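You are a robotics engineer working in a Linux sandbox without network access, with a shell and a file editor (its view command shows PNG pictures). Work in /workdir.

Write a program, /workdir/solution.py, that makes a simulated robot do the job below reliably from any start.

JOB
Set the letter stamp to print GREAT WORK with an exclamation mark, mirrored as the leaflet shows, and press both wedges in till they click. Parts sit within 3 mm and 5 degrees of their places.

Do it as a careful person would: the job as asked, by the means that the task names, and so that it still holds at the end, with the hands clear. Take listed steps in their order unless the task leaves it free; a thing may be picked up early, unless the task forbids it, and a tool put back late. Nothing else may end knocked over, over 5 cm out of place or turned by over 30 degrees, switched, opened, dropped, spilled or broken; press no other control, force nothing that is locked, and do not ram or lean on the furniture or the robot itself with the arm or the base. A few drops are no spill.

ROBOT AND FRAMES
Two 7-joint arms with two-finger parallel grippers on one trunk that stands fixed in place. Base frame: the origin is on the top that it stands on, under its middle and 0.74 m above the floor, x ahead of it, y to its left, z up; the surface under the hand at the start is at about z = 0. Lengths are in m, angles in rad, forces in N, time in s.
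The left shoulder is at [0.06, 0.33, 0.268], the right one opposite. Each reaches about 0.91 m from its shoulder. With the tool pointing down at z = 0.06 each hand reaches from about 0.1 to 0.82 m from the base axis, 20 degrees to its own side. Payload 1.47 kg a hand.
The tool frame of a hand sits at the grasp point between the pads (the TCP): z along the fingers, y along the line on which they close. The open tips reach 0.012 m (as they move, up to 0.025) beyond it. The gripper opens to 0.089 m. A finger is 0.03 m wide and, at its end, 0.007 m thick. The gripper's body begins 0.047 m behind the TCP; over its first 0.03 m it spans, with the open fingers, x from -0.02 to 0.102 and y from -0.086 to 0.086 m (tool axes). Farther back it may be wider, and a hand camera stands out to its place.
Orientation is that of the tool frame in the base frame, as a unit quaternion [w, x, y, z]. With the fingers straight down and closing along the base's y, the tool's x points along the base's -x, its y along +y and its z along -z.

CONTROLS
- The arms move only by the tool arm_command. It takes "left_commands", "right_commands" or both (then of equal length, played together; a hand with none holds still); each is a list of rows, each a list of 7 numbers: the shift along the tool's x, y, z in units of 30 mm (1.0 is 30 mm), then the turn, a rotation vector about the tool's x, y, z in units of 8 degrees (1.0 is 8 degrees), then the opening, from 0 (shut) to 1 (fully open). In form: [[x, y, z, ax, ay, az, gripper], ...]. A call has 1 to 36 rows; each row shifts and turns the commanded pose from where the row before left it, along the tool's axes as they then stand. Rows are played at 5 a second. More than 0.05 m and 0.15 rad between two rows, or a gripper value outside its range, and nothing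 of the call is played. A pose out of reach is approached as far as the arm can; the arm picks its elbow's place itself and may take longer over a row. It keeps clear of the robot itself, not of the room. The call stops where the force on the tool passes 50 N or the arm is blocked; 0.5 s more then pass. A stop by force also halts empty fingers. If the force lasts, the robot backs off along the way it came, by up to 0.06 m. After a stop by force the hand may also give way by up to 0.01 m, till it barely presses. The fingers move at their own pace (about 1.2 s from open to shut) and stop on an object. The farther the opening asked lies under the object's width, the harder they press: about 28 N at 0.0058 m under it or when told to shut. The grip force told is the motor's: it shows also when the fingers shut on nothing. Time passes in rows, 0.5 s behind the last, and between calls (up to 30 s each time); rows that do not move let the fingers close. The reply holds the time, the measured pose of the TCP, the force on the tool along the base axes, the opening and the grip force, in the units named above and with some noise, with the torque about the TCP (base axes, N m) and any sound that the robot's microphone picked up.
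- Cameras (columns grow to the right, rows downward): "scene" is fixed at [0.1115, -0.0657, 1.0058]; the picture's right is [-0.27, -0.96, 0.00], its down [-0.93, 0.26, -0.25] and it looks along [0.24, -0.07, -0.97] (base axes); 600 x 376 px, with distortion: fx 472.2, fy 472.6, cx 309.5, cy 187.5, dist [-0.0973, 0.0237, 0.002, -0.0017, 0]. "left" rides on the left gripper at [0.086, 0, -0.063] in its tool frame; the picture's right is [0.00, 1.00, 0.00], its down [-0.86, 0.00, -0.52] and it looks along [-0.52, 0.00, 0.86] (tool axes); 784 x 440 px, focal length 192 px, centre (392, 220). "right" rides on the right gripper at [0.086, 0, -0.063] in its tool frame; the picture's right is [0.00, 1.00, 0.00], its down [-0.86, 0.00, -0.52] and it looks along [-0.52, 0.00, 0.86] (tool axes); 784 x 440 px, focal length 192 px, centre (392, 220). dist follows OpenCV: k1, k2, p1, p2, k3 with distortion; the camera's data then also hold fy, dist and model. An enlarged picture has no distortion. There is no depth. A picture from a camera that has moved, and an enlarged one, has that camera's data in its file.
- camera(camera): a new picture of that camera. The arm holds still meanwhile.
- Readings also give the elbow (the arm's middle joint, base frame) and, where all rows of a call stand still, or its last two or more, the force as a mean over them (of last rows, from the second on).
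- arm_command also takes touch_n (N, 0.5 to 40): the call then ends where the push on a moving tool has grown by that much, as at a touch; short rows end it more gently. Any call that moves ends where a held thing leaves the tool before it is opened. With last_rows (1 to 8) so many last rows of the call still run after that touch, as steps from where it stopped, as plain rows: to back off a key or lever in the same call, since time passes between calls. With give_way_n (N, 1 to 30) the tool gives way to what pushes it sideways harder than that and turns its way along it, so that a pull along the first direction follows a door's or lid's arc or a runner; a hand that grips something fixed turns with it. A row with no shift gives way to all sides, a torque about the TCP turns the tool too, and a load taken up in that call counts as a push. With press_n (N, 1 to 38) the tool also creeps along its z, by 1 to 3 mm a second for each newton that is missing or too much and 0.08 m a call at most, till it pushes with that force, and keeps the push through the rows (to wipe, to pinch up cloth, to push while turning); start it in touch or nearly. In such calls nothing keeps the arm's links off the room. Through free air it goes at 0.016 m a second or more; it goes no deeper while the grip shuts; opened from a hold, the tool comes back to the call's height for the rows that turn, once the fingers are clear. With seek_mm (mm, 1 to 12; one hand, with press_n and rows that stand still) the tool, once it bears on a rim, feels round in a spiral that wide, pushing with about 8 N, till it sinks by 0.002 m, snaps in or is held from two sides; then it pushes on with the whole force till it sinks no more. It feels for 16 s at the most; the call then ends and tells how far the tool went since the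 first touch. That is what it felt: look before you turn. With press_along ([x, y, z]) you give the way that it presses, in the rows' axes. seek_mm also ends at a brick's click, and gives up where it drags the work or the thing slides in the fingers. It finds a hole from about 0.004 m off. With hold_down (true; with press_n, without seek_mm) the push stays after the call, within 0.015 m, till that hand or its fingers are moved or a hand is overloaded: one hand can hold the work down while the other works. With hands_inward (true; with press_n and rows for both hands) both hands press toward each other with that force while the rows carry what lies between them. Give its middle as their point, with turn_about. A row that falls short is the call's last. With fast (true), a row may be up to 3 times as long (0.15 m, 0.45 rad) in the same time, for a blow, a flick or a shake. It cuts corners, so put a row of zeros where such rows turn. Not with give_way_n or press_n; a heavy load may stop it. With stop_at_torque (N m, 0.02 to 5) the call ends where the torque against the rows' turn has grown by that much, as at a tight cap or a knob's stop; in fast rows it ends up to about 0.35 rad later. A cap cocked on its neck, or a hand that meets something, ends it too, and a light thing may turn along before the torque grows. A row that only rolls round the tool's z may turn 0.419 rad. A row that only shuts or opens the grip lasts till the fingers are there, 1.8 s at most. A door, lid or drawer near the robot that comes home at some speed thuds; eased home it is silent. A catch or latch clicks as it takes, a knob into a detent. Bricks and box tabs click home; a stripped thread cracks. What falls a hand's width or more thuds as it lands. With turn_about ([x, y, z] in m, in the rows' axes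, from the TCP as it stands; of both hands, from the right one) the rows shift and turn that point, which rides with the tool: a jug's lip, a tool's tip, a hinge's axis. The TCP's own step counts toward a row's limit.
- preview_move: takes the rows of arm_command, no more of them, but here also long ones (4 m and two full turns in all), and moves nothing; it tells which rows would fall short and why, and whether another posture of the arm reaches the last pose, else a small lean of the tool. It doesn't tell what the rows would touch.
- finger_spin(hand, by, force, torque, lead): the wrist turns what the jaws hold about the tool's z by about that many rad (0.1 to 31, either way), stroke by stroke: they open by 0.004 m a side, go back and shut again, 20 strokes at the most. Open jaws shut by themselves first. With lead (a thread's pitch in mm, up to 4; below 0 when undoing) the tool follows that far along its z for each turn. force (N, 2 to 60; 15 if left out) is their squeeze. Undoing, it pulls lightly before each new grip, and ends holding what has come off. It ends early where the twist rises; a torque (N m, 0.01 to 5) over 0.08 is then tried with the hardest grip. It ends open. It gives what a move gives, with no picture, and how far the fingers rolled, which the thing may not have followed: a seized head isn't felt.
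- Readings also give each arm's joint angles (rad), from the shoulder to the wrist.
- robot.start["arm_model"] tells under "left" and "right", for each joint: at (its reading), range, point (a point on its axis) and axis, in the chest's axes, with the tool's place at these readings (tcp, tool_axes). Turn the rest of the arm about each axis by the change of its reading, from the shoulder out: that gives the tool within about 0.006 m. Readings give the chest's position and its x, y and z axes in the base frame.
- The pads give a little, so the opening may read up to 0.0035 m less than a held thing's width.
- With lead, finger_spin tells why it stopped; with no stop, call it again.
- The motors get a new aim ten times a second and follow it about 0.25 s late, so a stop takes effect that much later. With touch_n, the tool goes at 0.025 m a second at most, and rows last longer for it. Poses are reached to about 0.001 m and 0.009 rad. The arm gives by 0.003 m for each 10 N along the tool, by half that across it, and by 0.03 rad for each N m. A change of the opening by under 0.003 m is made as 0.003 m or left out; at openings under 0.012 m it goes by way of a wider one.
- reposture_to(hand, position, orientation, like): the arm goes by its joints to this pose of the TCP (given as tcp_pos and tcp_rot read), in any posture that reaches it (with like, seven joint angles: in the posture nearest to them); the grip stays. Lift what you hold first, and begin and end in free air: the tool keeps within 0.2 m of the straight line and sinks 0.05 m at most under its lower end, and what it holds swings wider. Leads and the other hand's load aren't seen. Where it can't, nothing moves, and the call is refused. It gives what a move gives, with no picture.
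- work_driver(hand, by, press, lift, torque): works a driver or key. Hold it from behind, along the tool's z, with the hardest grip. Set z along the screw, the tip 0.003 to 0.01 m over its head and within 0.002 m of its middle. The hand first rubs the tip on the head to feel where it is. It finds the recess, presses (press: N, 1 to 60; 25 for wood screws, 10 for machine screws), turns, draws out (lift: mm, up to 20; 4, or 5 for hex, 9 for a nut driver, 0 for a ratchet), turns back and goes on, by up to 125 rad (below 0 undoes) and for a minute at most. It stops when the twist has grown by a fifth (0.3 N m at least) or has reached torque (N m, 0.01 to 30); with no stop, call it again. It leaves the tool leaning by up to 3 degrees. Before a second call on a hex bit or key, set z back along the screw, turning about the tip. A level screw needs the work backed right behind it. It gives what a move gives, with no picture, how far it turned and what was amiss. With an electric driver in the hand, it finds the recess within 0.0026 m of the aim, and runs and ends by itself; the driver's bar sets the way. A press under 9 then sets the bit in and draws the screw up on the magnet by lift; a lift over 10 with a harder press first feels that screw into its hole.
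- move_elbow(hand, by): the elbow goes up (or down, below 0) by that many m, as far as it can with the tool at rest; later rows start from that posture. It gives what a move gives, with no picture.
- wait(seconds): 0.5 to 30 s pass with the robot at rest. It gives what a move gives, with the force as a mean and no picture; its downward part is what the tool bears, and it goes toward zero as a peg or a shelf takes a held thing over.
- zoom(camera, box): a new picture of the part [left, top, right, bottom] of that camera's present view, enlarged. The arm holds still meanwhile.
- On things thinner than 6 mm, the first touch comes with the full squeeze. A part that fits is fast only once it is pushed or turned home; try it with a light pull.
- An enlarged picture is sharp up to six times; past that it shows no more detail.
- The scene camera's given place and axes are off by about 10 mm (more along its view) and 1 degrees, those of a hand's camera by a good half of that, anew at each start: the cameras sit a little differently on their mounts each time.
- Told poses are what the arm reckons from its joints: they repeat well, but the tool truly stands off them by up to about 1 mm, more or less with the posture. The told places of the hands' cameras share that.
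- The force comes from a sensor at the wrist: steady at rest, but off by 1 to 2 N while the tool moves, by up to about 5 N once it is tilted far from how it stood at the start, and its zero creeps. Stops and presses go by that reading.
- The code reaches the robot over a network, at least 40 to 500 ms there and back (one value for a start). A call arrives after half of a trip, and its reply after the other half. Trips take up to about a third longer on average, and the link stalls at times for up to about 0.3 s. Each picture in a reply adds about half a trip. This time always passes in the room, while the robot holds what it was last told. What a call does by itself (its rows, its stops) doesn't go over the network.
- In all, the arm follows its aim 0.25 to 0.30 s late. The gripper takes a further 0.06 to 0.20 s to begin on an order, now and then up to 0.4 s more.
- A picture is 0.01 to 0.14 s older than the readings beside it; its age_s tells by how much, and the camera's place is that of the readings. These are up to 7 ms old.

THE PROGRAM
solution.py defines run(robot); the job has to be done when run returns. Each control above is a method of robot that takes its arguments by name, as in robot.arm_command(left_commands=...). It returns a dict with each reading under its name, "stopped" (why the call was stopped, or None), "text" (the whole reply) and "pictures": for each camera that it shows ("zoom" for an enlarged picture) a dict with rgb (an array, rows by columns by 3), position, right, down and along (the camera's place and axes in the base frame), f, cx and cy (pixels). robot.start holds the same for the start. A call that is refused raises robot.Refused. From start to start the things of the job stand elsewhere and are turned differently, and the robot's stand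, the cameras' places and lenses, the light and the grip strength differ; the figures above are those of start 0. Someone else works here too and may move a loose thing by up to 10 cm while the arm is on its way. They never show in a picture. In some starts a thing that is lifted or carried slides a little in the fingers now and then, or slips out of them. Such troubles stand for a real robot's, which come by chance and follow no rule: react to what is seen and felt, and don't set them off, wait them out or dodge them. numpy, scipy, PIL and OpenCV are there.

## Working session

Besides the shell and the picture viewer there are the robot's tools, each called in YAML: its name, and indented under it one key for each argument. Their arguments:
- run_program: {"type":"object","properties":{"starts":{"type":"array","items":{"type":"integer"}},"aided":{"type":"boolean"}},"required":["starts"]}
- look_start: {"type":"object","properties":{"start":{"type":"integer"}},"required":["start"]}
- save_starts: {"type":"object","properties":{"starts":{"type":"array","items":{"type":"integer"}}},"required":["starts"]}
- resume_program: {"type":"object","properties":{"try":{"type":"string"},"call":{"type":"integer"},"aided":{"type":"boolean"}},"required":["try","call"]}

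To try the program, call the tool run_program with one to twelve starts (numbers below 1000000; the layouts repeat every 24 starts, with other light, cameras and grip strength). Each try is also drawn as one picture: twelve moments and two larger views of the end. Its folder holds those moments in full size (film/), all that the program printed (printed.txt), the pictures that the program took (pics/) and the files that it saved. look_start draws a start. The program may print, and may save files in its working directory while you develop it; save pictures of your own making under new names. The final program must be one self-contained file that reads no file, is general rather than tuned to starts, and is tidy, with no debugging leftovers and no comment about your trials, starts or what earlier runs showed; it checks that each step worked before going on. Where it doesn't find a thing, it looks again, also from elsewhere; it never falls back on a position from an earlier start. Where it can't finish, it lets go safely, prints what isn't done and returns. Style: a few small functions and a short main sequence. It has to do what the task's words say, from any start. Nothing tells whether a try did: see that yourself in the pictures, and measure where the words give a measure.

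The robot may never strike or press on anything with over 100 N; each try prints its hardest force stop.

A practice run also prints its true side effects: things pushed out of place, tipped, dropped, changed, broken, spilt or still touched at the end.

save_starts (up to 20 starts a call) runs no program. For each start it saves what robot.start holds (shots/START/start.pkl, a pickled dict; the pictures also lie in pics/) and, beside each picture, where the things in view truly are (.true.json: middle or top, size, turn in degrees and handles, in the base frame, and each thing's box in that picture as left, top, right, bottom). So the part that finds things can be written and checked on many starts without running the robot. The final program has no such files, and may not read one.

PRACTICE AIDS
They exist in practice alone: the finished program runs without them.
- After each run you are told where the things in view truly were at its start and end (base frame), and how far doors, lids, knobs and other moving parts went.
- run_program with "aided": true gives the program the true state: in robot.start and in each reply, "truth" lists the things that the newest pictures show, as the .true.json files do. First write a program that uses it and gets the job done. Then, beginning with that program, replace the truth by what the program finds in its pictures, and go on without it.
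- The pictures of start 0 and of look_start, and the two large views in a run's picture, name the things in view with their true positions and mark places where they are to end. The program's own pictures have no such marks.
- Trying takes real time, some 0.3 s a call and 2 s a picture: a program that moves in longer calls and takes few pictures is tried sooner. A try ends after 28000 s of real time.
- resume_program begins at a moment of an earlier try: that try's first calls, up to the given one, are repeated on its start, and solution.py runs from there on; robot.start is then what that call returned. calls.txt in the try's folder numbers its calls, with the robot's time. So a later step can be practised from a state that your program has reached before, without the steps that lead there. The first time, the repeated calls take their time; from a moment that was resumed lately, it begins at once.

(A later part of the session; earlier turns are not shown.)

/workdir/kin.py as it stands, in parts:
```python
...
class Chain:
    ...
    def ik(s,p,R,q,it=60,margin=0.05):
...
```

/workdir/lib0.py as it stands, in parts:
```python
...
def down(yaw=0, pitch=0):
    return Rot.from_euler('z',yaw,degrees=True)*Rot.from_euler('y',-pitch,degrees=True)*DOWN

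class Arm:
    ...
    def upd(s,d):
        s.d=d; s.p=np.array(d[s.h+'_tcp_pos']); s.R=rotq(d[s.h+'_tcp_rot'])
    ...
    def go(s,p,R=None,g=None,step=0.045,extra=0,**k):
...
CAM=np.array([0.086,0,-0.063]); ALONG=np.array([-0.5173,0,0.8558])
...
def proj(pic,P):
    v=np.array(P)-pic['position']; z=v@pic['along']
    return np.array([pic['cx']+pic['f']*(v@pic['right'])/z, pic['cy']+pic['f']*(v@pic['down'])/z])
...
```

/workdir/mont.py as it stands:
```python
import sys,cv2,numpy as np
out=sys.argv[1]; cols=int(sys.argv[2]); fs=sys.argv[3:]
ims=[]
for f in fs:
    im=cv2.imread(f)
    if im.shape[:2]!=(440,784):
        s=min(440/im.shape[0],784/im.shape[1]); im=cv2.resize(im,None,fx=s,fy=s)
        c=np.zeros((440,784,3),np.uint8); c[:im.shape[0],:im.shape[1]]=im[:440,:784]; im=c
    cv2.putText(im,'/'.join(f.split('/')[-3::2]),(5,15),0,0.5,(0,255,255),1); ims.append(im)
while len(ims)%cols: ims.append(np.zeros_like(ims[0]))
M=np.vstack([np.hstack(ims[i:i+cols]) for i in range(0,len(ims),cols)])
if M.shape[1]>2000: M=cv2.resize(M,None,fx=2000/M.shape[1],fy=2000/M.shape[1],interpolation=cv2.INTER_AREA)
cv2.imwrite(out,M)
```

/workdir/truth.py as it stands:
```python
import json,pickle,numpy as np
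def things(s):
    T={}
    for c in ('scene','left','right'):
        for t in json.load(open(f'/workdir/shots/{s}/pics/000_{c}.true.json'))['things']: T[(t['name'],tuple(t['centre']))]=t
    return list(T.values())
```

```bash
cd /workdir; head -66 runs/005_start0/printed.txt | cut -c1-330 | grep -v "^t: "; grep "^t: " runs/005_start0/printed.txt | head -2
```

```text
left go [0.35 0.3  0.33] -> [0.3502 0.3002 0.3309] err 0.35 None [0.1, 0.0, 0.1] 0.0888 [1.304, -0.991, -0.693, 2.258, -0.572, 1.724, -3.063] t 3.1
rep [ True] [ 0.0862 -0.3937  0.0826  2.5106  0.0369  1.0238  1.714 ] -> [0.065, -0.394, 0.103, 2.512, 0.049, 1.025, 1.703] [ 0.3995 -0.2693  0.1995] None 5.2 
right go [ 0.33  -0.32   0.035] -> [ 0.3299 -0.3206  0.0356] err 0.26 None [0.2, 0.3, 0.3] 0.0888 [-0.01, -0.225, 0.054, 2.957, 0.017, 0.408, 1.597] t 7.8
right go [ 0.33 -0.32  0.  ] -> [ 0.3303 -0.3203  0.012 ] err 0.16 stopped in row 10 (right hand): the force on the tool changed by as much as was asked; the commanded pose now lies on the row's line, as far along as the tool got [0.1, 0.1, 1.1] 0.0888 [-0.017, -0.103, 0.059, 2.953, 0.007, 0.29, 1.607] t 10.4
  wait [0.3302, -0.3205, 0.0121] [0.1, -0.1, 0.6]
right go [ 0.33  -0.32   0.035] -> [ 0.3301 -0.3194  0.0342] err 0.32 None [0.1, 0.0, 0.0] 0.0888 [-0.012, -0.216, 0.063, 2.955, 0.021, 0.403, 1.6] t 12.5
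right go [ 0.33  -0.32   0.035] -> [ 0.33   -0.3195  0.035 ] err 0.26 None [-0.1, 0.5, 0.1] 0.0528 [-0.005, -0.223, 0.052, 2.955, 0.037, 0.408, 1.581] t 14.2
right go [ 0.33 -0.32  0.  ] -> [ 0.3304 -0.3208  0.0222] err 0.16 stopped in row 7 (right hand): the force on the tool changed by as much as was asked; the commanded pose now lies on the row's line, as far along as the tool got [0.0, 0.2, 1.1] 0.0528 [-0.012, -0.155, 0.052, 2.955, 0.033, 0.342, 1.58] t 16.3
  wait [0.3304, -0.3208, 0.0222] [-0.1, 0.3, 0.7]
right go [ 0.33  -0.32   0.035] -> [ 0.3299 -0.3194  0.0347] err 0.26 None [0.0, 0.1, 0.0] 0.0528 [-0.014, -0.218, 0.065, 2.951, 0.021, 0.41, 1.6] t 18.4
right go [ 0.33  -0.32   0.035] -> [ 0.33   -0.3206  0.0347] err 0.16 None [0.2, 0.1, -0.2] 0.0308 [-0.01, -0.22, 0.052, 2.955, 0.037, 0.407, 1.578] t 20.1
right go [ 0.33 -0.32  0.  ] -> [ 0.3301 -0.3203  0.0243] err 0.16 stopped in row 6 (right hand): the force on the tool changed by as much as was asked; the commanded pose now lies on the row's line, as far along as the tool got [-0.1, 0.2, 0.8] 0.0308 [-0.012, -0.168, 0.056, 2.955, 0.035, 0.356, 1.58] t 22.0
  wait [0.3301, -0.3204, 0.0243] [-0.1, 0.1, 0.7]
right go [ 0.33  -0.32   0.035] -> [ 0.3291 -0.3202  0.0347] err 0.16 None [0.2, 0.2, -0.1] 0.0308 [-0.01, -0.223, 0.054, 2.957, 0.038, 0.408, 1.578] t 24.1
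right go [ 0.33  -0.32   0.035] -> [ 0.3306 -0.3193  0.0349] err 0.26 None [0.1, 0.1, -0.1] 0.024 [-0.016, -0.218, 0.066, 2.95, 0.023, 0.412, 1.599] t 25.8
right go [ 0.33 -0.32  0.  ] -> [ 0.3309 -0.3193  0.0249] err 0.26 stopped in row 6 (right hand): the force on the tool changed by as much as was asked; the commanded pose now lies on the row's line, as far along as the tool got [0.1, 0.5, 1.0] 0.024 [-0.019, -0.166, 0.07, 2.95, 0.021, 0.36, 1.6] t 27.6
  wait [0.3309, -0.3194, 0.0249] [0.2, 0.4, 0.6]
right go [ 0.33  -0.32   0.035] -> [ 0.3293 -0.3204  0.035 ] err 0.26 None [0.0, 0.4, 0.0] 0.024 [-0.014, -0.225, 0.058, 2.958, 0.04, 0.407, 1.576] t 29.7
right go [ 0.33  -0.32   0.035] -> [ 0.3304 -0.3199  0.0347] err 0.26 None [-0.1, 0.2, 0.0] 0.014 [-0.019, -0.218, 0.068, 2.951, 0.024, 0.41, 1.595] t 31.5
right go [ 0.33 -0.32  0.  ] -> [ 0.3307 -0.3196  0.025 ] err 0.26 stopped in row 6 (right hand): the force on the tool changed by as much as was asked; the commanded pose now lies on the row's line, as far along as the tool got [0.1, 0.6, 0.6] 0.014 [-0.023, -0.168, 0.072, 2.951, 0.023, 0.36, 1.597] t 33.3
  wait [0.3307, -0.3197, 0.025] [0.0, 0.3, 0.2]
right go [ 0.33  -0.32   0.035] -> [ 0.3292 -0.3195  0.0345] err 0.26 None [0.2, 0.2, -0.1] 0.014 [-0.014, -0.222, 0.061, 2.957, 0.044, 0.405, 1.578] t 35.4
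right go [ 0.33  -0.32   0.035] -> [ 0.33   -0.3207  0.0355] err 0.16 None [0.0, 0.2, -0.3] 0.0 [-0.017, -0.223, 0.059, 2.955, 0.042, 0.41, 1.573] t 37.2
right go [ 0.33 -0.32  0.  ] -> [ 0.3307 -0.3209  0.0241] err 0.16 stopped in row 6 (right hand): the force on the tool changed by as much as was asked; the commanded pose now lies on the row's line, as far along as the tool got [0.1, 0.1, 0.6] 0.0 [-0.019, -0.164, 0.061, 2.953, 0.04, 0.351, 1.574] t 39.0
  wait [0.3306, -0.3209, 0.0241] [0.0, 0.3, 0.4]
right go [ 0.33  -0.32   0.035] -> [ 0.3302 -0.3198  0.0346] err 0.36 None [-0.1, 0.4, -0.2] 0.0 [-0.023, -0.218, 0.072, 2.953, 0.026, 0.408, 1.593] t 41.1
right go [ 0.33 -0.32  0.1 ] -> [ 0.3294 -0.32    0.1001] err 0.5 None [0.5, 0.1, 0.2] 0.0 [-0.016, -0.499, 0.059, 2.913, 0.047, 0.721, 1.573] t 42.2
right go [ 0.335 -0.11   0.1  ] -> [ 0.3357 -0.1109  0.0995] err 0.34 None [-0.1, 0.1, 0.1] 0.0 [0.199, -0.188, 0.483, 2.632, 0.136, 0.686, 2.14] t 44.7
zero [ 0.3348 -0.1097  0.0994] [-0.2431  0.2431 -0.    ] 46.5
zero [ 0.3348 -0.1098  0.0994] [-0.2431  0.2431 -0.    ] 47.4
zero [ 0.3348 -0.1098  0.0994] [-0.2431  0.2431 -0.    ] 48.3
step 0.0003 [ 0.3348 -0.1098  0.0994] [-0.2431  0.2431 -0.    ] 49.2
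step 0.0003 [ 0.3348 -0.1098  0.0994] [-0.2431  0.2431 -0.    ] 50.2
step 0.0003 [ 0.3339 -0.1093  0.0995] [-0.2431  0.2431 -0.    ] 51.1
step 0.0003 [ 0.3339 -0.1093  0.0995] [-0.2431  0.2431 -0.    ] 52.1
step 0.0003 [ 0.3339 -0.1093  0.0995] [-0.2431  0.2431 -0.    ] 53.0
step 0.0003 [ 0.3339 -0.1093  0.0995] [-0.2431  0.2431 -0.    ] 53.9
step -0.0003 [ 0.3339 -0.1093  0.0995] [-0.2431  0.2431 -0.    ] 54.8
step -0.0003 [ 0.3339 -0.1093  0.0995] [-0.2431  0.2431 -0.    ] 55.8
step -0.0003 [ 0.3339 -0.1093  0.0995] [-0.2431  0.2431 -0.    ] 56.7
step -0.0003 [ 0.335  -0.11    0.0996] [-0.2431  0.2431 -0.    ] 57.6
step -0.0003 [ 0.335  -0.1099  0.0996] [-0.2431  0.2431 -0.    ] 58.6
step -0.0003 [ 0.335  -0.1099  0.0996] [-0.2431  0.2431 -0.    ] 59.5
step 0.001 [ 0.3339 -0.1096  0.0993] [-0.2431  0.2431 -0.    ] 60.4
step 0.001 [ 0.3327 -0.1104  0.0993] [-0.2431  0.2431 -0.    ] 61.4
step 0.001 [ 0.3318 -0.1098  0.0993] [-0.2431  0.2431 -0.    ] 62.3
step -0.001 [ 0.3328 -0.1102  0.0991] [-0.2431  0.2431 -0.    ] 63.2
step -0.001 [ 0.3339 -0.1096  0.0991] [-0.2431  0.2431 -0.    ] 64.2
step -0.001 [ 0.3349 -0.1098  0.0992] [-0.2431  0.2431 -0.    ] 65.1
right go [ 0.335 -0.11   0.1  ] -> [ 0.3358 -0.1103  0.1003] err 0.3 None [0.1, 0.2, -0.1] 0.0 [0.202, -0.192, 0.48, 2.635, 0.148, 0.682, 2.129] t 66.0
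right go [ 0.335 -0.11   0.1  ] -> [ 0.3346 -0.1097  0.1002] err 0.47 None [0.2, 0.0, -0.1] 0.0 [0.201, -0.195, 0.49, 2.637, 0.133, 0.682, 2.15] t 66.9
right go [ 0.335 -0.11   0.1  ] -> [ 0.3346 -0.1099  0.1001] err 0.3 None [0.0, 0.2, -0.1] 0.0 [0.204, -0.195, 0.482, 2.639, 0.15, 0.681, 2.131] t 67.9
right go [ 0.335 -0.11   0.1  ] -> [ 0.3355 -0.1103  0.0998] err 0.26 None [0.1, 0.2, -0.1] 0.0 [0.202, -0.192, 0.48, 2.637, 0.148, 0.681, 2.129] t 68.8
right go [ 0.335 -0.11   0.06 ] -> [ 0.334  -0.11    0.0596] err 0.3 None [0.0, 0.1, -0.4] 0.0 [0.175, -0.061, 0.511, 2.667, 0.056, 0.534, 2.211] t 69.8
right go [ 0.335 -0.11   0.02 ] -> [ 0.3355 -0.1096  0.0358] err 0.2 stopped in row 11 (right hand): the force on the tool passed its limit at 50 N (the readings are from after the stop); the commanded pose is now the measured one [-0.4, -0.4, 1.2] 0.0 [0.164, 0.033, 0.504, 2.67, -0.04, 0.445, 2.279] t 72.5
right go [ 0.335 -0.11   0.12 ] -> [ 0.3344 -0.1096  0.1205] err 0.2 None [0.3, -0.1, 0.1] 0.0 [0.195, -0.253, 0.49, 2.615, 0.169, 0.757, 2.122] t 73.7
right go [ 0.335 -0.11   0.12 ] -> [ 0.3359 -0.1099  0.1203] err 0.32 None [0.5, 0.0, 0.1] 0.0 [0.387, -0.232, 0.29, 2.616, 0.094, 0.747, 0.6] t 76.8
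right go [ 0.335 -0.11   0.12 ] -> [ 0.335  -0.1102  0.1197] err 0.16 None [0.4, 0.2, -0.1] 0.0 [0.569, -0.223, 0.106, 2.618, 0.038, 0.745, -0.927] t 79.9
right go [ 0.45 -0.4   0.12] -> [ 0.4493 -0.3995  0.1203] err 0.18 None [0.0, 0.3, 0.3] 0.0 [0.22, -0.084, -0.396, 2.466, -0.049, 0.757, -1.709] t 82.8
right go [ 0.3  -0.33  0.12] -> [ 0.2999 -0.3305  0.1193] err 0.27 None [0.0, -0.1, -0.1] 0.0 [0.187, -0.714, -0.216, 2.965, -0.19, 0.885, -1.426] t 84.4
t: 10.4 | left_tcp_pos: [0.3502, 0.3002, 0.331] | left_tcp_rot: [-0.001, 0.343, 0.939, 0.001] | left_contact_force: [0.0, 0.0, 0.2] | left_moment: [0.0, 0.0, 0.0] | left_width: 0.0888 | left_finger_force: 0.0 | lef
t: 16.3 | left_tcp_pos: [0.3502, 0.3002, 0.331] | left_tcp_rot: [-0.001, 0.344, 0.939, 0.002] | left_contact_force: [-0.2, 0.1, 0.1] | left_moment: [-0.02, -0.02, 0.0] | left_width: 0.0888 | left_finger_force: 0.
```

View /workdir/runs/005_start0/film.png

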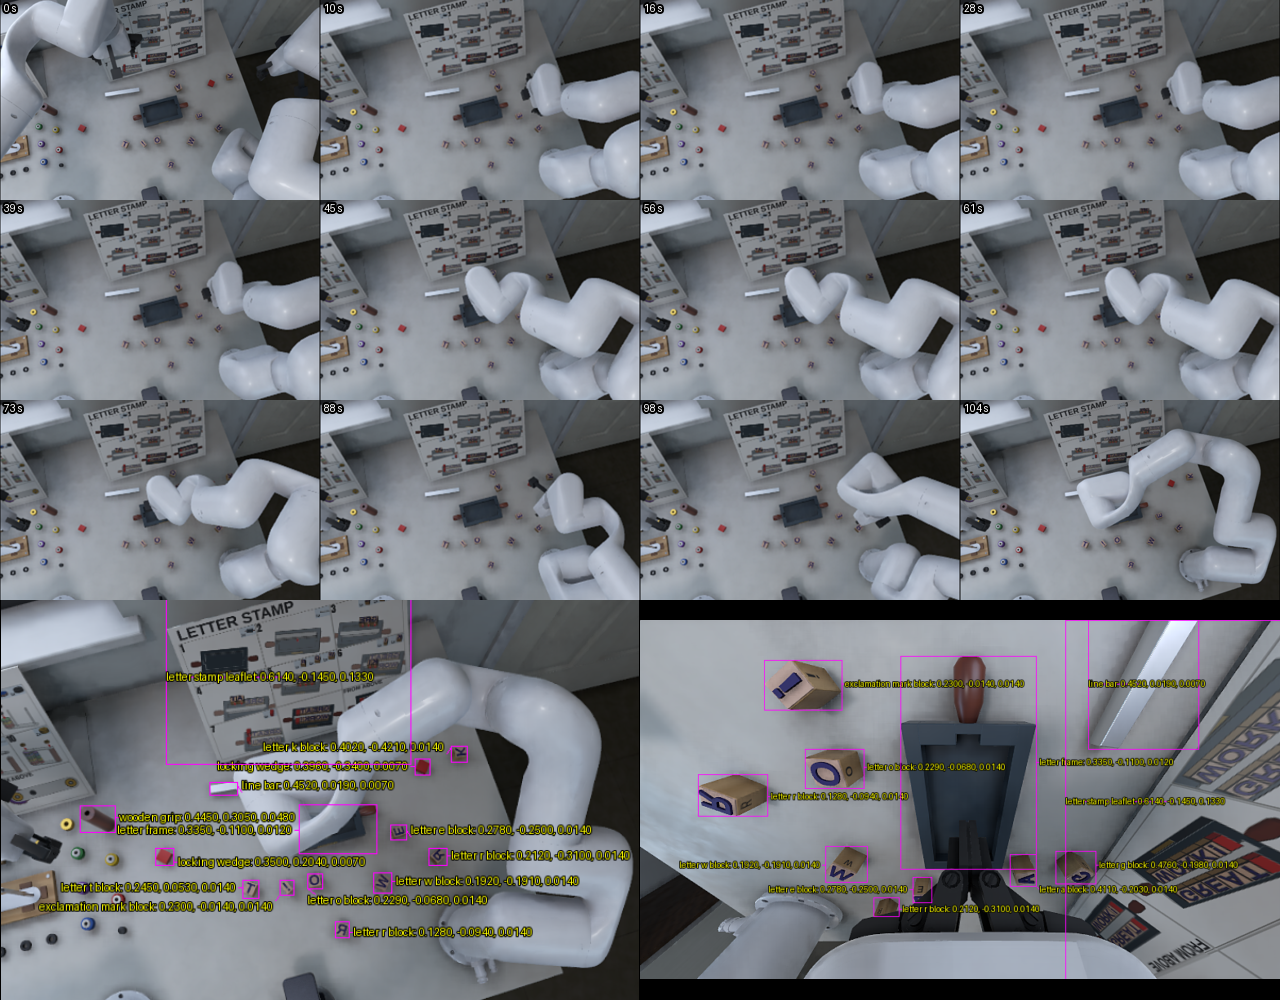

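```bash
cd /workdir; cat > vis0.py <<'E'
import numpy as np, cv2, json, glob
from scipy.spatial.transform import Rotation as Rot
from scipy.optimize import least_squares
def load(f):
    d=json.load(open(f.replace('.png','.json'))); d['rgb']=cv2.imread(f)[:,:,::-1].copy()
    for k in('position','right','down','along'): d[k]=np.array(d[k])
    return d
def cam(pic,he=np.zeros(6)):
    R=Rot.from_matrix(np.array([pic['right'],pic['down'],pic['along']]).T).as_matrix()
    return R@Rot.from_rotvec(he[3:6]).as_matrix(), pic['position']+R@he[:3]
def project(pic,he,P):
    R,p=cam(pic,he); v=(P-p)@R; f=pic['f']*(1+(he[6] if len(he)>6 else 0))
    return np.c_[pic['cx']+f*v[:,0]/v[:,2], pic['cy']+f*v[:,1]/v[:,2]]
def rectify(pic,he,c,z,half,res,yaw=0):
    nx,ny=int(2*half[0]/res),int(2*half[1]/res)
    u,v=np.meshgrid((np.arange(nx)+.5)*res-half[0],half[1]-(np.arange(ny)+.5)*res)
    a=np.radians(yaw)
    P=np.c_[(c[0]+np.cos(a)*u-np.sin(a)*v).ravel(),(c[1]+np.sin(a)*u+np.cos(a)*v).ravel(),np.full(u.size,z)]
    uv=(project(pic,he,P)-.5).reshape(ny,nx,2).astype(np.float32)
    return cv2.remap(pic['rgb'],uv[...,0],uv[...,1],cv2.INTER_CUBIC)
def search(img,uv,n,reach):
    s=np.arange(-reach-2,reach+2.1,1.0); t=np.c_[-n[:,1],n[:,0]]
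    prof=0
    for k in(-2,0,2):
        m=(uv[:,None]+s[None,:,None]*n[:,None]+k*t[:,None]-.5).astype(np.float32)
        prof=prof+cv2.remap(img,m[...,0],m[...,1],cv2.INTER_LINEAR,borderMode=cv2.BORDER_REPLICATE)/3
    if prof.ndim==2: prof=prof[...,None]
    g=np.linalg.norm(prof[:,2:]-prof[:,:-2],axis=2); s=s[1:-1]
    k=np.argmax((g*np.exp(-.5*(s/reach)**2))[:,1:-1],1)+1; i=np.arange(len(k))
    a,b,c=g[i,k-1],g[i,k],g[i,k+1]
    ok=(b>=a)&(b>=c)
    return s[k]+np.clip(.5*(a-c)/np.minimum(a-2*b+c,-1e-6),-.5,.5),b*ok
def samples(segs,step=0.002,ns=None):
    P=[];T=[];I=[]
    for j,(a,b) in enumerate(segs):
        n=ns[j]; t=(np.arange(n)+1)/(n+1)
        P.append(a+t[:,None]*(b-a)); T.append(np.tile((b-a)/np.linalg.norm(b-a),(n,1))); I+= [j]*n
    return np.vstack(P),np.vstack(T),np.array(I)
def bundle(x0,model,pics,reaches,prior=None,step=0.002,thr=3,show=None):
    """model(x,k)->(he, segs)"""
    x=np.array(x0,float)
    imgs=[cv2.GaussianBlur(p['rgb'].astype(np.float32),(0,0),0.7) for p in pics]
    for reach in reaches:
        obs=[]; xs=x.copy()
        for k,p in enumerate(pics):
            he,segs=model(x,k,xs); ns=[max(1,int(np.linalg.norm(b-a)/step)) for a,b in segs]
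            P,T,I=samples(segs,ns=ns); uv=project(p,he,P); d=project(p,he,P+1e-4*T)-uv; d/=np.linalg.norm(d,axis=1)[:,None]; n=np.c_[-d[:,1],d[:,0]]
            mm=p['f']/np.linalg.norm(P-p['position'],axis=1).mean()/1000
            off,g=search(imgs[k],uv,n,max(2,int(reach*mm)))
            ok=(g>thr)&(uv>4).all(1)&(uv<[780,436]).all(1)
            obs.append((ns,ok,uv+off[:,None]*n,n,mm))
        def res(x,split=False):
            r=[]
            for k,(ns,ok,m,n,mm) in enumerate(obs):
                he,segs=model(x,k,xs); P=samples(segs,ns=ns)[0]
                r.append((((project(pics[k],he,P)-m)*n).sum(1)/mm)[ok])
            if split: return r
            if prior: r.append(prior(x))
            return np.concatenate(r)
        x=least_squares(res,x,loss='cauchy',f_scale=max(0.05,reach/6),x_scale=0.001,max_nfev=20).x
    print('median res mm',[round(float(np.median(np.abs(r))),3) for r in res(x,True)])
    if show:
        for k,p in enumerate(pics):
            im=np.clip(p['rgb'][:,:,::-1]*1.4,0,255).astype(np.uint8); he,segs=model(x,k,x)
            for q in project(p,he,samples(segs,ns=obs[k][0])[0]): cv2.circle(im,(int(q[0]),int(q[1])),0,(0,255,0))
            cv2.imwrite(f'{show}{k}.png',im)
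    return x
E
cat lib0.py kin.py > solution.py; cat >> solution.py <<'E'

np.set_printoptions(precision=4,suppress=True,linewidth=200)
def rep(A,C,p,R,seed):
    q,ok=C.ik(np.array(p),R.as_matrix(),np.array(seed,float))
    x=R.as_quat()
    d=A.r.reposture_to(hand=A.h,position=list(p),orientation=[x[3],x[0],x[1],x[2]],like=q[0].tolist()); A.upd(d)
def zo(robot,hand,P,k,pic):
    u,v=proj(pic,P); w,h=392/k,220/k; u=np.clip(u,w,784-w); v=np.clip(v,h,440-h)
    return robot.zoom(camera=hand,box=[int(u-w),int(v-h),int(u+w),int(v+h)])['pictures']['zoom']
def fake(A):
    return dict(position=A.p+A.R.apply(CAM),right=A.R.apply([0,1,0]),along=A.R.apply(ALONG),down=A.R.apply([-0.8558,0,-0.5173]),f=192.4,cx=392,cy=220)
def run(robot):
    L=Arm(robot,'left'); R=Arm(robot,'right'); C=Chain(robot.start,'right')
    L.go([0.35,0.3,0.33],down(-20,0))
    T={}
    for t in robot.start['truth']: T.setdefault(t['name'],t)
    F=np.array(T['letter frame']['centre'])+[0,0,0.012]
    rep(R,C,[0.40,-0.2,0.2],down(90),[0,0,0,2.4,0,0.8,1.5])
    for yaw,pitch,h,k in((90,0,0.13,1.6),(135,-20,0.14,1.8),(180,-25,0.14,2.5),(180,0,0.11,2.2),(225,0,0.13,1.7),(270,0,0.13,1.6),(270,15,0.1,1.6)):
        Rr=down(yaw,pitch); p=F+[0,0,h]-Rr.apply([0.015,0,0])
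        R.go(p,Rr,extra=3); zo(robot,'right',F,k,fake(R))
    for name,t in T.items():
        if 'block' in name or 'wedge' in name or 'bar' in name:
            c=np.array(t['centre']); c[2]*=2
            if np.hypot(c[0]-0.06,c[1]+0.33)>0.62: continue
            print(name,t)
            b=np.degrees(np.arctan2(c[1]+0.33,c[0]-0.06))
            yaw=b+180 if np.hypot(c[0]-0.06,c[1]+0.33)>0.33 else b+10
            if c[0]>0.42: yaw=40
            for pitch,dy in((-25,0),(0,30)):
                Rr=down(yaw+dy,pitch); p=c+[0,0,0.07]-Rr.apply([0.05 if pitch else 0.02,0,0])*[1,1,0]
                try:
                    x=Rr.as_quat()
                    if pitch: 
                        R.go([*R.p[:2],0.18]); rep(R,C,p+[0,0,0.08],Rr,[np.radians(b),0,0,2.4,0,0.8,np.clip(np.radians(b+180-yaw),-2.8,2.8)])
                except robot.Refused as e: print(e); break
                R.go(p,Rr,extra=3); zo(robot,'right',c,2 if 'bar' in name else 6,fake(R))
E
```

```text
(no output)
```

run_program:
  starts: [0]
  aided: true

```text
start 0: the program ran to its end; ended at 118 s after 82 calls; force stops 0; side effects: none; picture: runs/006_start0/film.png
truly, at the start (base frame, m): line bar middle [0.452, 0.019, 0.007], turned 84.0 degrees; letter g block middle [0.476, -0.198, 0.014], turned -30.0 degrees; letter r block middle [0.128, -0.094, 0.014], turned -123.0 degrees; letter e block middle [0.278, -0.25, 0.014], turned -177.0 degrees; letter a block middle [0.411, -0.203, 0.014], turned 104.0 degrees; letter t block middle [0.245, 0.053, 0.014], turned -126.0 degrees; letter w block middle [0.192, -0.191, 0.014], turned -43.0 degrees; letter o block middle [0.229, -0.068, 0.014], turned -94.0 degrees; letter r block middle [0.212, -0.31, 0.014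], turned 27.0 degrees; letter k block middle [0.402, -0.421, 0.014], turned 172.0 degrees; exclamation mark block middle [0.23, -0.014, 0.014], turned -63.0 degrees; locking wedge middle [0.35, 0.204, 0.007], turned 139.0 degrees; locking wedge middle [0.396, -0.34, 0.007], turned -130.0 degrees; letter stamp leaflet middle [0.614, -0.145, 0.133], turned -88.0 degrees; letter frame middle [0.335, -0.11, 0.012], turned -90.0 degrees; wooden grip middle [0.445, 0.305, 0.048], turned -90.0 degrees
truly, at the end (base frame, m): line bar middle [0.452, 0.019, 0.007], turned 84.0 degrees; letter g block middle [0.476, -0.198, 0.014], turned -30.0 degrees; letter r block middle [0.128, -0.094, 0.014], turned -123.0 degrees; letter e block middle [0.278, -0.25, 0.014], turned -177.0 degrees; letter a block middle [0.411, -0.203, 0.014], turned 104.0 degrees; letter t block middle [0.245, 0.053, 0.014], turned -126.0 degrees; letter w block middle [0.192, -0.191, 0.014], turned -43.0 degrees; letter o block middle [0.229, -0.068, 0.014], turned -94.0 degrees; letter k block middle [0.402, -0.421, 0.014], turned 172.0 degrees; exclamation mark block middle [0.23, -0.014, 0.014], turned -63.0 degrees; locking wedge middle [0.35, 0.204, 0.007], turned 139.0 degrees; locking wedge middle [0.396, -0.34, 0.007], turned -130.0 degrees; yellow ink roller middle [0.37, 0.305, 0.01], turned -90.0 degrees; red ink roller middle [0.29, 0.305, 0.01], turned -90.0 degrees; wooden grip middle [0.445, 0.305, 0.048], turned -90.0 degrees; pin cap middle [0.232, 0.308, 0.007], turned -90.0 degrees
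ize': [0.023, 0.024, 0.028], 'yaw': -94.0, 'tilt': 0, 'foot_top_z': [0.0, 0.028]}
right go [ 0.1926 -0.1708  0.18  ] -> [ 0.1932 -0.1702  0.1798] err 0.14 None [0.1, 0.1, -0.2] 0.0888 [0.843, -0.997, 0.033, 2.918, 0.026, 1.216, 2.485] t 86.6
right go [ 0.2466 -0.0262  0.098 ] -> [ 0.2466 -0.0269  0.0985] err 0.33 None [0.1, 0.0, -0.2] 0.0888 [1.0, 0.159, 0.049, 2.224, -0.059, 1.194, 3.056] t 90.4
right go [ 0.2265 -0.0482  0.098 ] -> [ 0.2258 -0.0477  0.098 ] err 0.43 None [0.1, 0.0, -0.2] 0.0888 [1.011, -0.257, 0.031, 2.728, 0.005, 0.663, 2.485] t 93.0
letter k block {'name': 'letter k block', 'centre': [0.402, -0.421, 0.014], 'size': [0.022, 0.024, 0.028], 'yaw': 172.0, 'tilt': 0, 'foot_top_z': [0.0, 0.028]}
right go [ 0.2258 -0.0477  0.18  ] -> [ 0.2269 -0.0473  0.1798] err 0.16 None [0.2, 0.3, -0.3] 0.0888 [1.037, -0.436, 0.003, 2.608, -0.005, 0.962, 2.491] t 94.4
right go [ 0.3582 -0.4093  0.098 ] -> [ 0.3579 -0.4093  0.0978] err 0.14 None [0.1, -0.3, -0.2] 0.0888 [-0.26, -0.532, -0.002, 3.15, -0.009, 0.089, 0.005] t 99.8
right go [ 0.3827 -0.4262  0.098 ] -> [ 0.3833 -0.4262  0.098 ] err 0.3 None [-0.1, 0.2, -0.1] 0.0888 [-0.093, -0.223, -0.206, 2.691, -0.07, 0.668, -0.504] t 102.5
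exclamation mark block {'name': 'exclamation mark block', 'centre': [0.23, -0.014, 0.014], 'size': [0.015, 0.024, 0.028], 'yaw': -63.0, 'tilt': 0, 'foot_top_z': [0.0, 0.028]}
right go [ 0.3833 -0.4262  0.18  ] -> [ 0.3835 -0.426   0.1805] err 0.11 None [0.1, 0.1, 0.3] 0.0888 [-0.099, -0.407, -0.182, 2.576, -0.086, 0.962, -0.485] t 103.9
right go [ 0.2085 -0.0539  0.098 ] -> [ 0.208  -0.0548  0.0984] err 0.12 None [0.1, 0.2, 0.0] 0.0888 [1.075, -0.511, 0.012, 3.136, 0.028, 0.079, -0.017] t 107.9
right go [ 0.2306 -0.034   0.098 ] -> [ 0.2315 -0.0332  0.0983] err 0.42 None [0.1, 0.1, -0.1] 0.0888 [1.21, -0.201, -0.169, 2.669, -0.045, 0.674, -0.518] t 110.5
locking wedge {'name': 'locking wedge', 'centre': [0.35, 0.204, 0.007], 'size': [0.014, 0.024, 0.024], 'yaw': 139.0, 'tilt': 90, 'foot_top_z': [0.0, 0.014]}
right go [ 0.2315 -0.0332  0.18  ] -> [ 0.231  -0.0331  0.1805] err 0.23 None [-0.1, 0.1, 0.3] 0.0888 [1.19, -0.38, -0.138, 2.557, -0.058, 0.962, -0.503] t 111.9
right go [0.3284 0.1642 0.084 ] -> [0.3282 0.1638 0.0842] err 0.14 None [0.2, -0.4, -0.1] 0.0888 [1.112, 0.33, -0.031, 2.267, 0.044, 0.106, -0.031] t 115.5
right go [0.3505 0.184  0.084 ] -> [0.3501 0.184  0.0841] err 0.39 None [0.0, 0.2, 0.0] 0.0888 [0.941, 0.565, 0.136, 1.695, -0.086, 0.888, -0.492] t 118.1
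```

```bash
cd /workdir; grep -n "^[a-z].*{'name" runs/006_start0/printed.txt | cut -c1-130; grep -v "{'name" runs/006_start0/printed.txt | grep -v "^right go\|^left go"; ls runs/006_start0/pics/*zoom.png | wc -l; python3 mont.py v/a.png 4 $(ls runs/006_start0/pics/*zoom.png)
```

```text
9:line bar {'name': 'line bar', 'centre': [0.452, 0.019, 0.007], 'size': [0.139, 0.016, 0.014], 'yaw': 84.0, 'tilt': 0, 'foot_top_
13:letter g block {'name': 'letter g block', 'centre': [0.476, -0.198, 0.014], 'size': [0.024, 0.024, 0.028], 'yaw': -30.0, 'tilt'
17:letter r block {'name': 'letter r block', 'centre': [0.128, -0.094, 0.014], 'size': [0.021, 0.024, 0.028], 'yaw': -123.0, 'tilt
21:letter e block {'name': 'letter e block', 'centre': [0.278, -0.25, 0.014], 'size': [0.019, 0.024, 0.028], 'yaw': -177.0, 'tilt'
25:letter a block {'name': 'letter a block', 'centre': [0.411, -0.203, 0.014], 'size': [0.024, 0.024, 0.028], 'yaw': 104.0, 'tilt'
29:letter t block {'name': 'letter t block', 'centre': [0.245, 0.053, 0.014], 'size': [0.021, 0.024, 0.028], 'yaw': -126.0, 'tilt'
33:letter w block {'name': 'letter w block', 'centre': [0.192, -0.191, 0.014], 'size': [0.028, 0.024, 0.028], 'yaw': -43.0, 'tilt'
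37:letter o block {'name': 'letter o block', 'centre': [0.229, -0.068, 0.014], 'size': [0.023, 0.024, 0.028], 'yaw': -94.0, 'tilt'
41:letter k block {'name': 'letter k block', 'centre': [0.402, -0.421, 0.014], 'size': [0.022, 0.024, 0.028], 'yaw': 172.0, 'tilt'
45:exclamation mark block {'name': 'exclamation mark block', 'centre': [0.23, -0.014, 0.014], 'size': [0.015, 0.024, 0.028], 'yaw'
49:locking wedge {'name': 'locking wedge', 'centre': [0.35, 0.204, 0.007], 'size': [0.014, 0.024, 0.024], 'yaw': 139.0, 'tilt': 90
29
```

View /workdir/v/a.png

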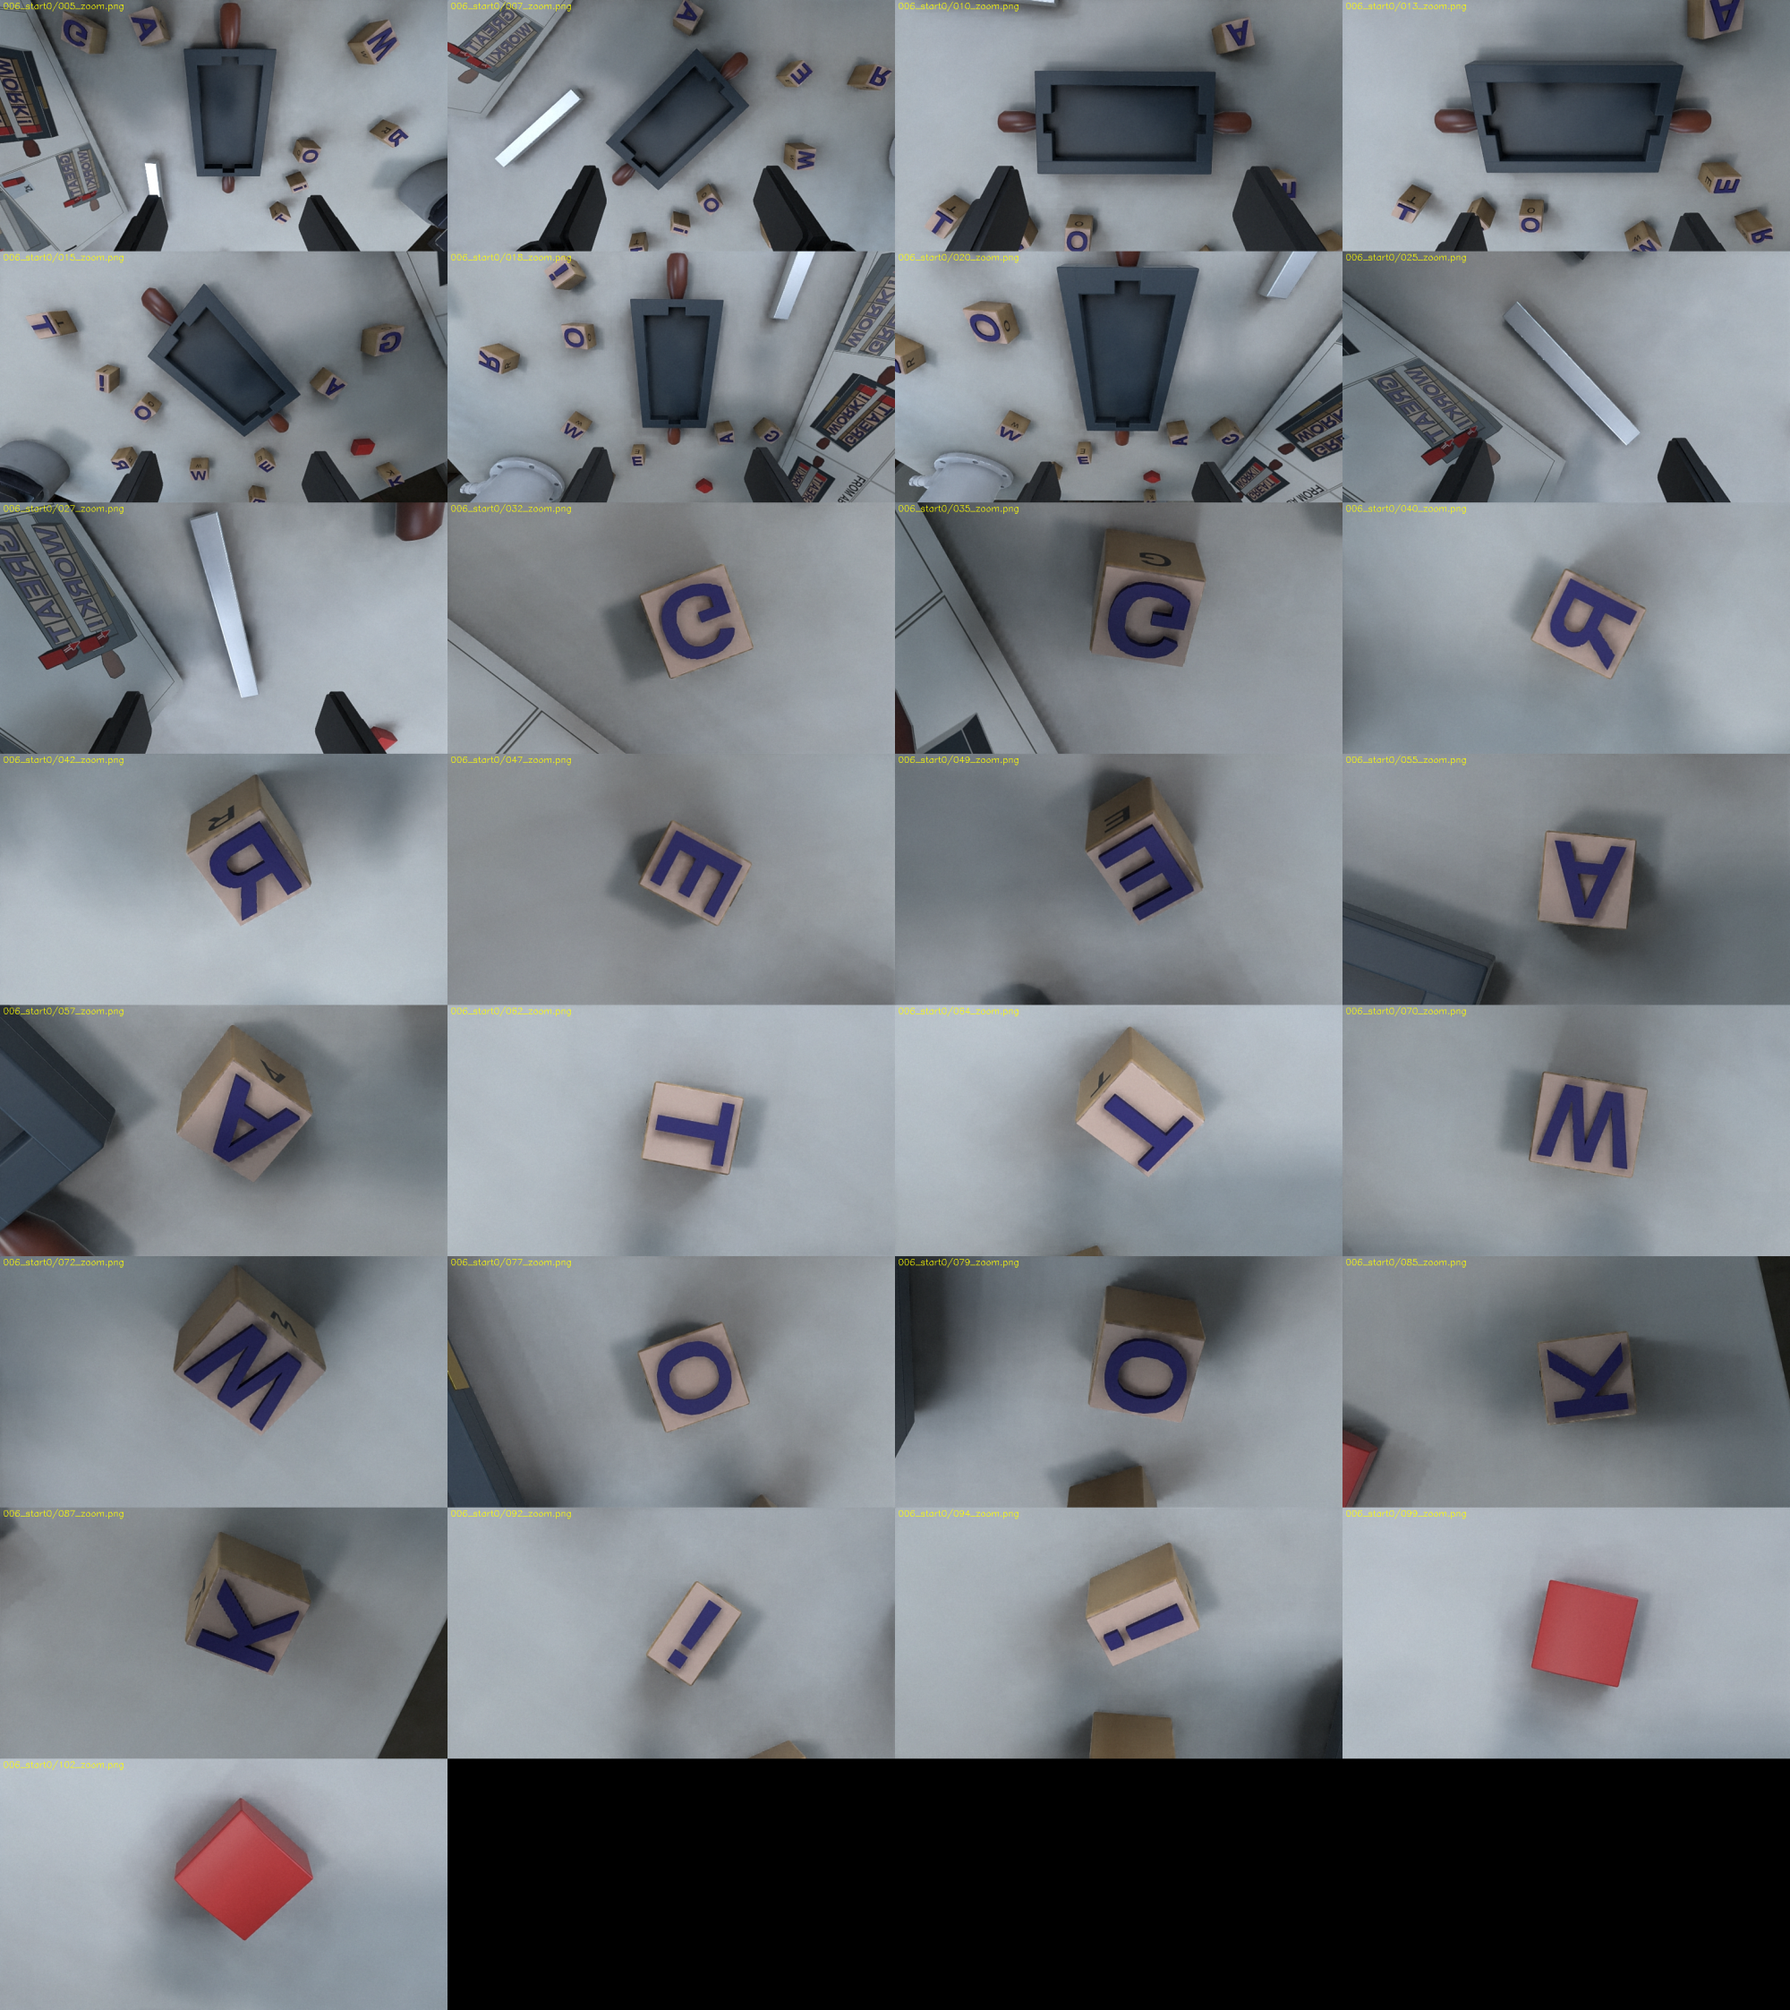

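```bash
cd /workdir; cat > t1.py <<'E'
from vis0 import *
np.set_printoptions(precision=3,suppress=True,linewidth=200)
fs=sorted(glob.glob('runs/006_start0/pics/*zoom.png')); pics=[load(f) for f in fs[:7]]
def loop(pts,z): return [(np.array([*pts[i],z]),np.array([*pts[(i+1)%len(pts)],z])) for i in range(len(pts))]
def fsegs(d,camo,inner=True):
    a,b,c,dd,e,f,top,fl=d
    S=loop([(a,b),(-a,b),(-a,-b),(a,-b)],top)
    if inner:
        O=[(c,dd),(-c,dd),(-c,f),(-e,f),(-e,-f),(-c,-f),(-c,-dd),(c,-dd),(c,-f),(e,-f),(e,f),(c,f)]
        S+=loop(O,top)
    return S
def mk(inner,per):
  def model(x,k,xs):
    he=x[:7].copy(); fp=x[7:10]; d=x[10:18]
    R=Rot.from_euler('z',fp[2]).as_matrix(); t=np.array([fp[0],fp[1],0])
    if per: he[:6]+=x[18+6*k:24+6*k]
    return he,[(R@a+t,R@b+t) for a,b in fsegs(d,None,inner)]
  return model
x0=np.r_[np.zeros(7),0.335,-0.11,-np.pi/2,0.0775,0.045,0.0625,0.033,0.07,0.0085,0.024,0.012]
x=bundle(x0,mk(False,False),pics,[8,5,3],prior=lambda x:np.r_[(x[10:]-x0[10:])*1e5,x[6]*1e4])
print(x*1000)
x=bundle(x,mk(True,False),pics,[2,1,0.6],prior=lambda x:np.r_[(x[16:]-x0[16:])*1e5,x[6]*1e4],show='v/f')
print(x*1000)
x=np.r_[x,np.zeros(42)]
x=bundle(x,mk(True,True),pics,[1,0.6,0.5],prior=lambda x:np.r_[(x[16:18]-x0[16:18])*1e5,x[6]*1e4,(x[18:].reshape(-1,6)*[200,200,200,50,50,50]).ravel()],show='v/f')
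print(x[:18]*1000); print(x[18:].reshape(-1,6)*1000)
np.save('he0.npy',x[:7])
E
time python3 t1.py; python3 mont.py v/a.png 2 v/f2.png v/f3.png v/f0.png v/f6.png
```

```text
median res mm [0.106, 0.07, 0.078, 0.076, 0.073, 0.063, 0.058]
[   -5.703     0.774    -5.262    -4.344     3.217     1.184    -0.009   334.778  -109.886 -1573.77     76.724    45.       62.5      33.       70.        8.5      22.001    12.   ]
median res mm [0.103, 0.075, 0.095, 0.072, 0.089, 0.074, 0.081]
[   -5.573     0.632    -5.091    -5.025     2.872     0.947    -0.002   334.754  -109.865 -1573.984    76.6      44.925    62.964    33.218    70.216     8.48     22.173    12.   ]
median res mm [0.072, 0.069, 0.078, 0.047, 0.073, 0.07, 0.059]
[   -6.316     1.475    -5.325    -4.83      6.829    -9.58     -0.001   334.47   -109.575 -1562.58     76.081    44.622    62.573    33.005    69.741     8.418    24.       12.   ]
[[ 0.019 -1.958 -0.084 -9.643  2.999  0.81 ]
 [ 0.082 -0.111  0.068 -0.801 -1.131 -0.416]
 [-0.493 -0.064  0.136  0.307 -0.461  0.559]
 [ 0.151  0.263  0.051  0.262  0.049  0.483]
 [-0.308 -0.949 -0.063 -3.717  0.923 -0.329]
 [-0.004  0.064 -0.029  1.743  0.546 -0.216]
 [ 0.742  0.185 -0.071  0.169 -1.057 -3.206]]
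real	0m16.027s
user	0m19.416s
sys	0m0.253s
```

View /workdir/v/a.png

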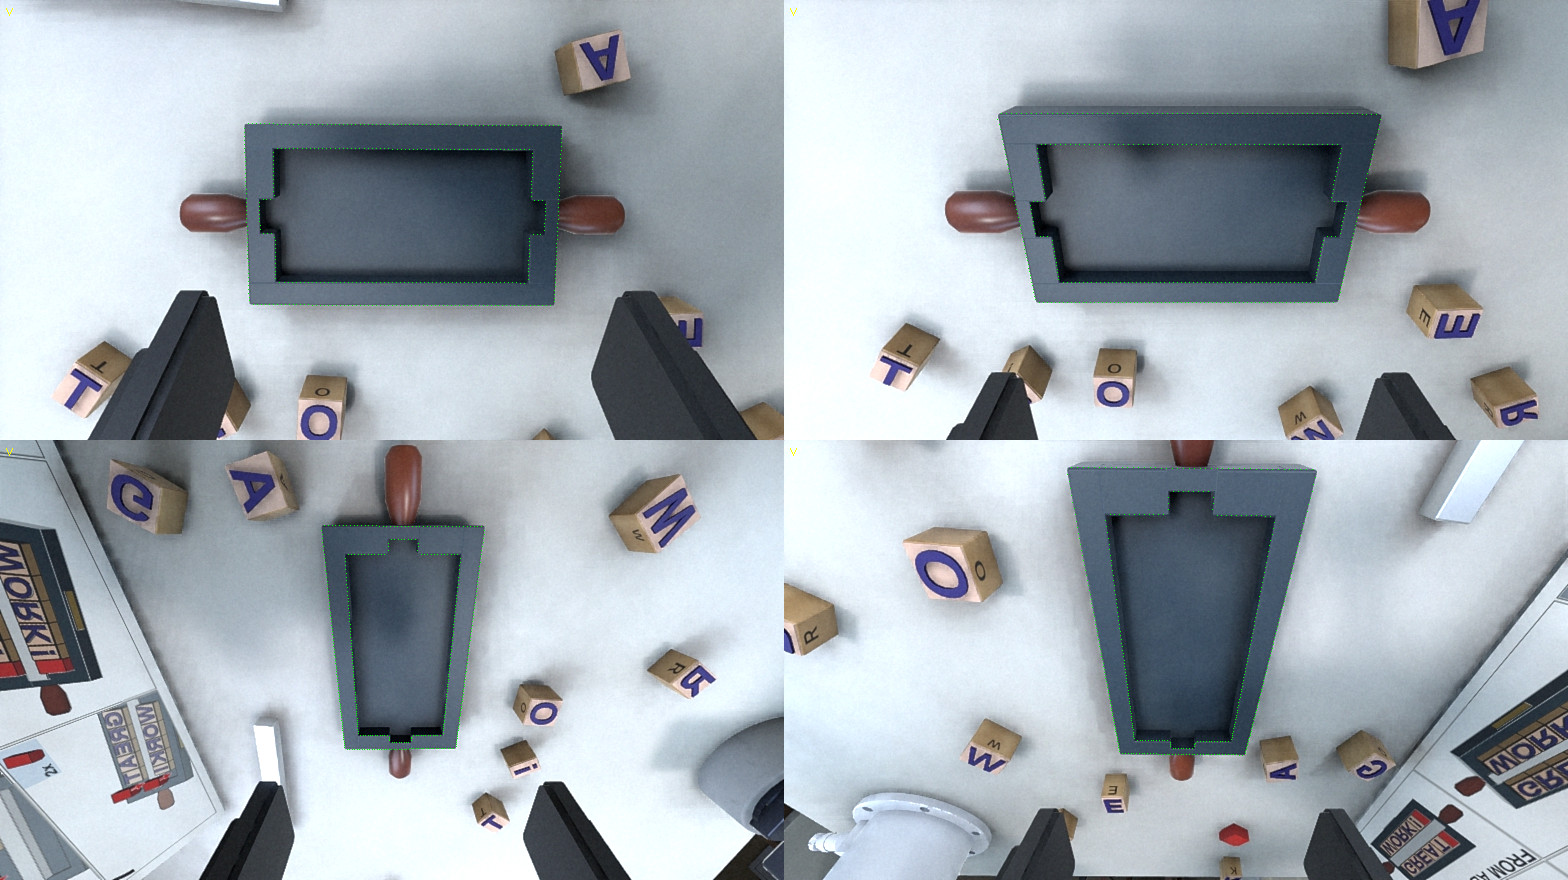

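```bash
cd /workdir; cat > t2.py <<'E'
from vis0 import *
from truth import things
np.set_printoptions(precision=3,suppress=True,linewidth=200)
fs=sorted(glob.glob('runs/006_start0/pics/*zoom.png'))
he=np.array([-5.573,0.632,-5.091,-5.025,2.872,0.947,0])/1000
T={}
for t in things(0): T.setdefault(t['name'],t)
names=['letter %s block'%c for c in 'greatwok']+['exclamation mark block']
ims=[]
for i,n in enumerate(names):
    p=load(fs[9+2*i]); t=T[n]
    im=rectify(p,he,t['centre'],0.028,(0.017,0.017),0.00005,t['yaw']); ims.append(im[:,:,::-1])
cv2.imwrite('v/a.png',cv2.resize(np.vstack([np.hstack(ims[i:i+3]) for i in(0,3,6)]),None,fx=.8,fy=.8,interpolation=cv2.INTER_AREA))
E
python3 t2.py
```

```text
(no output)
```

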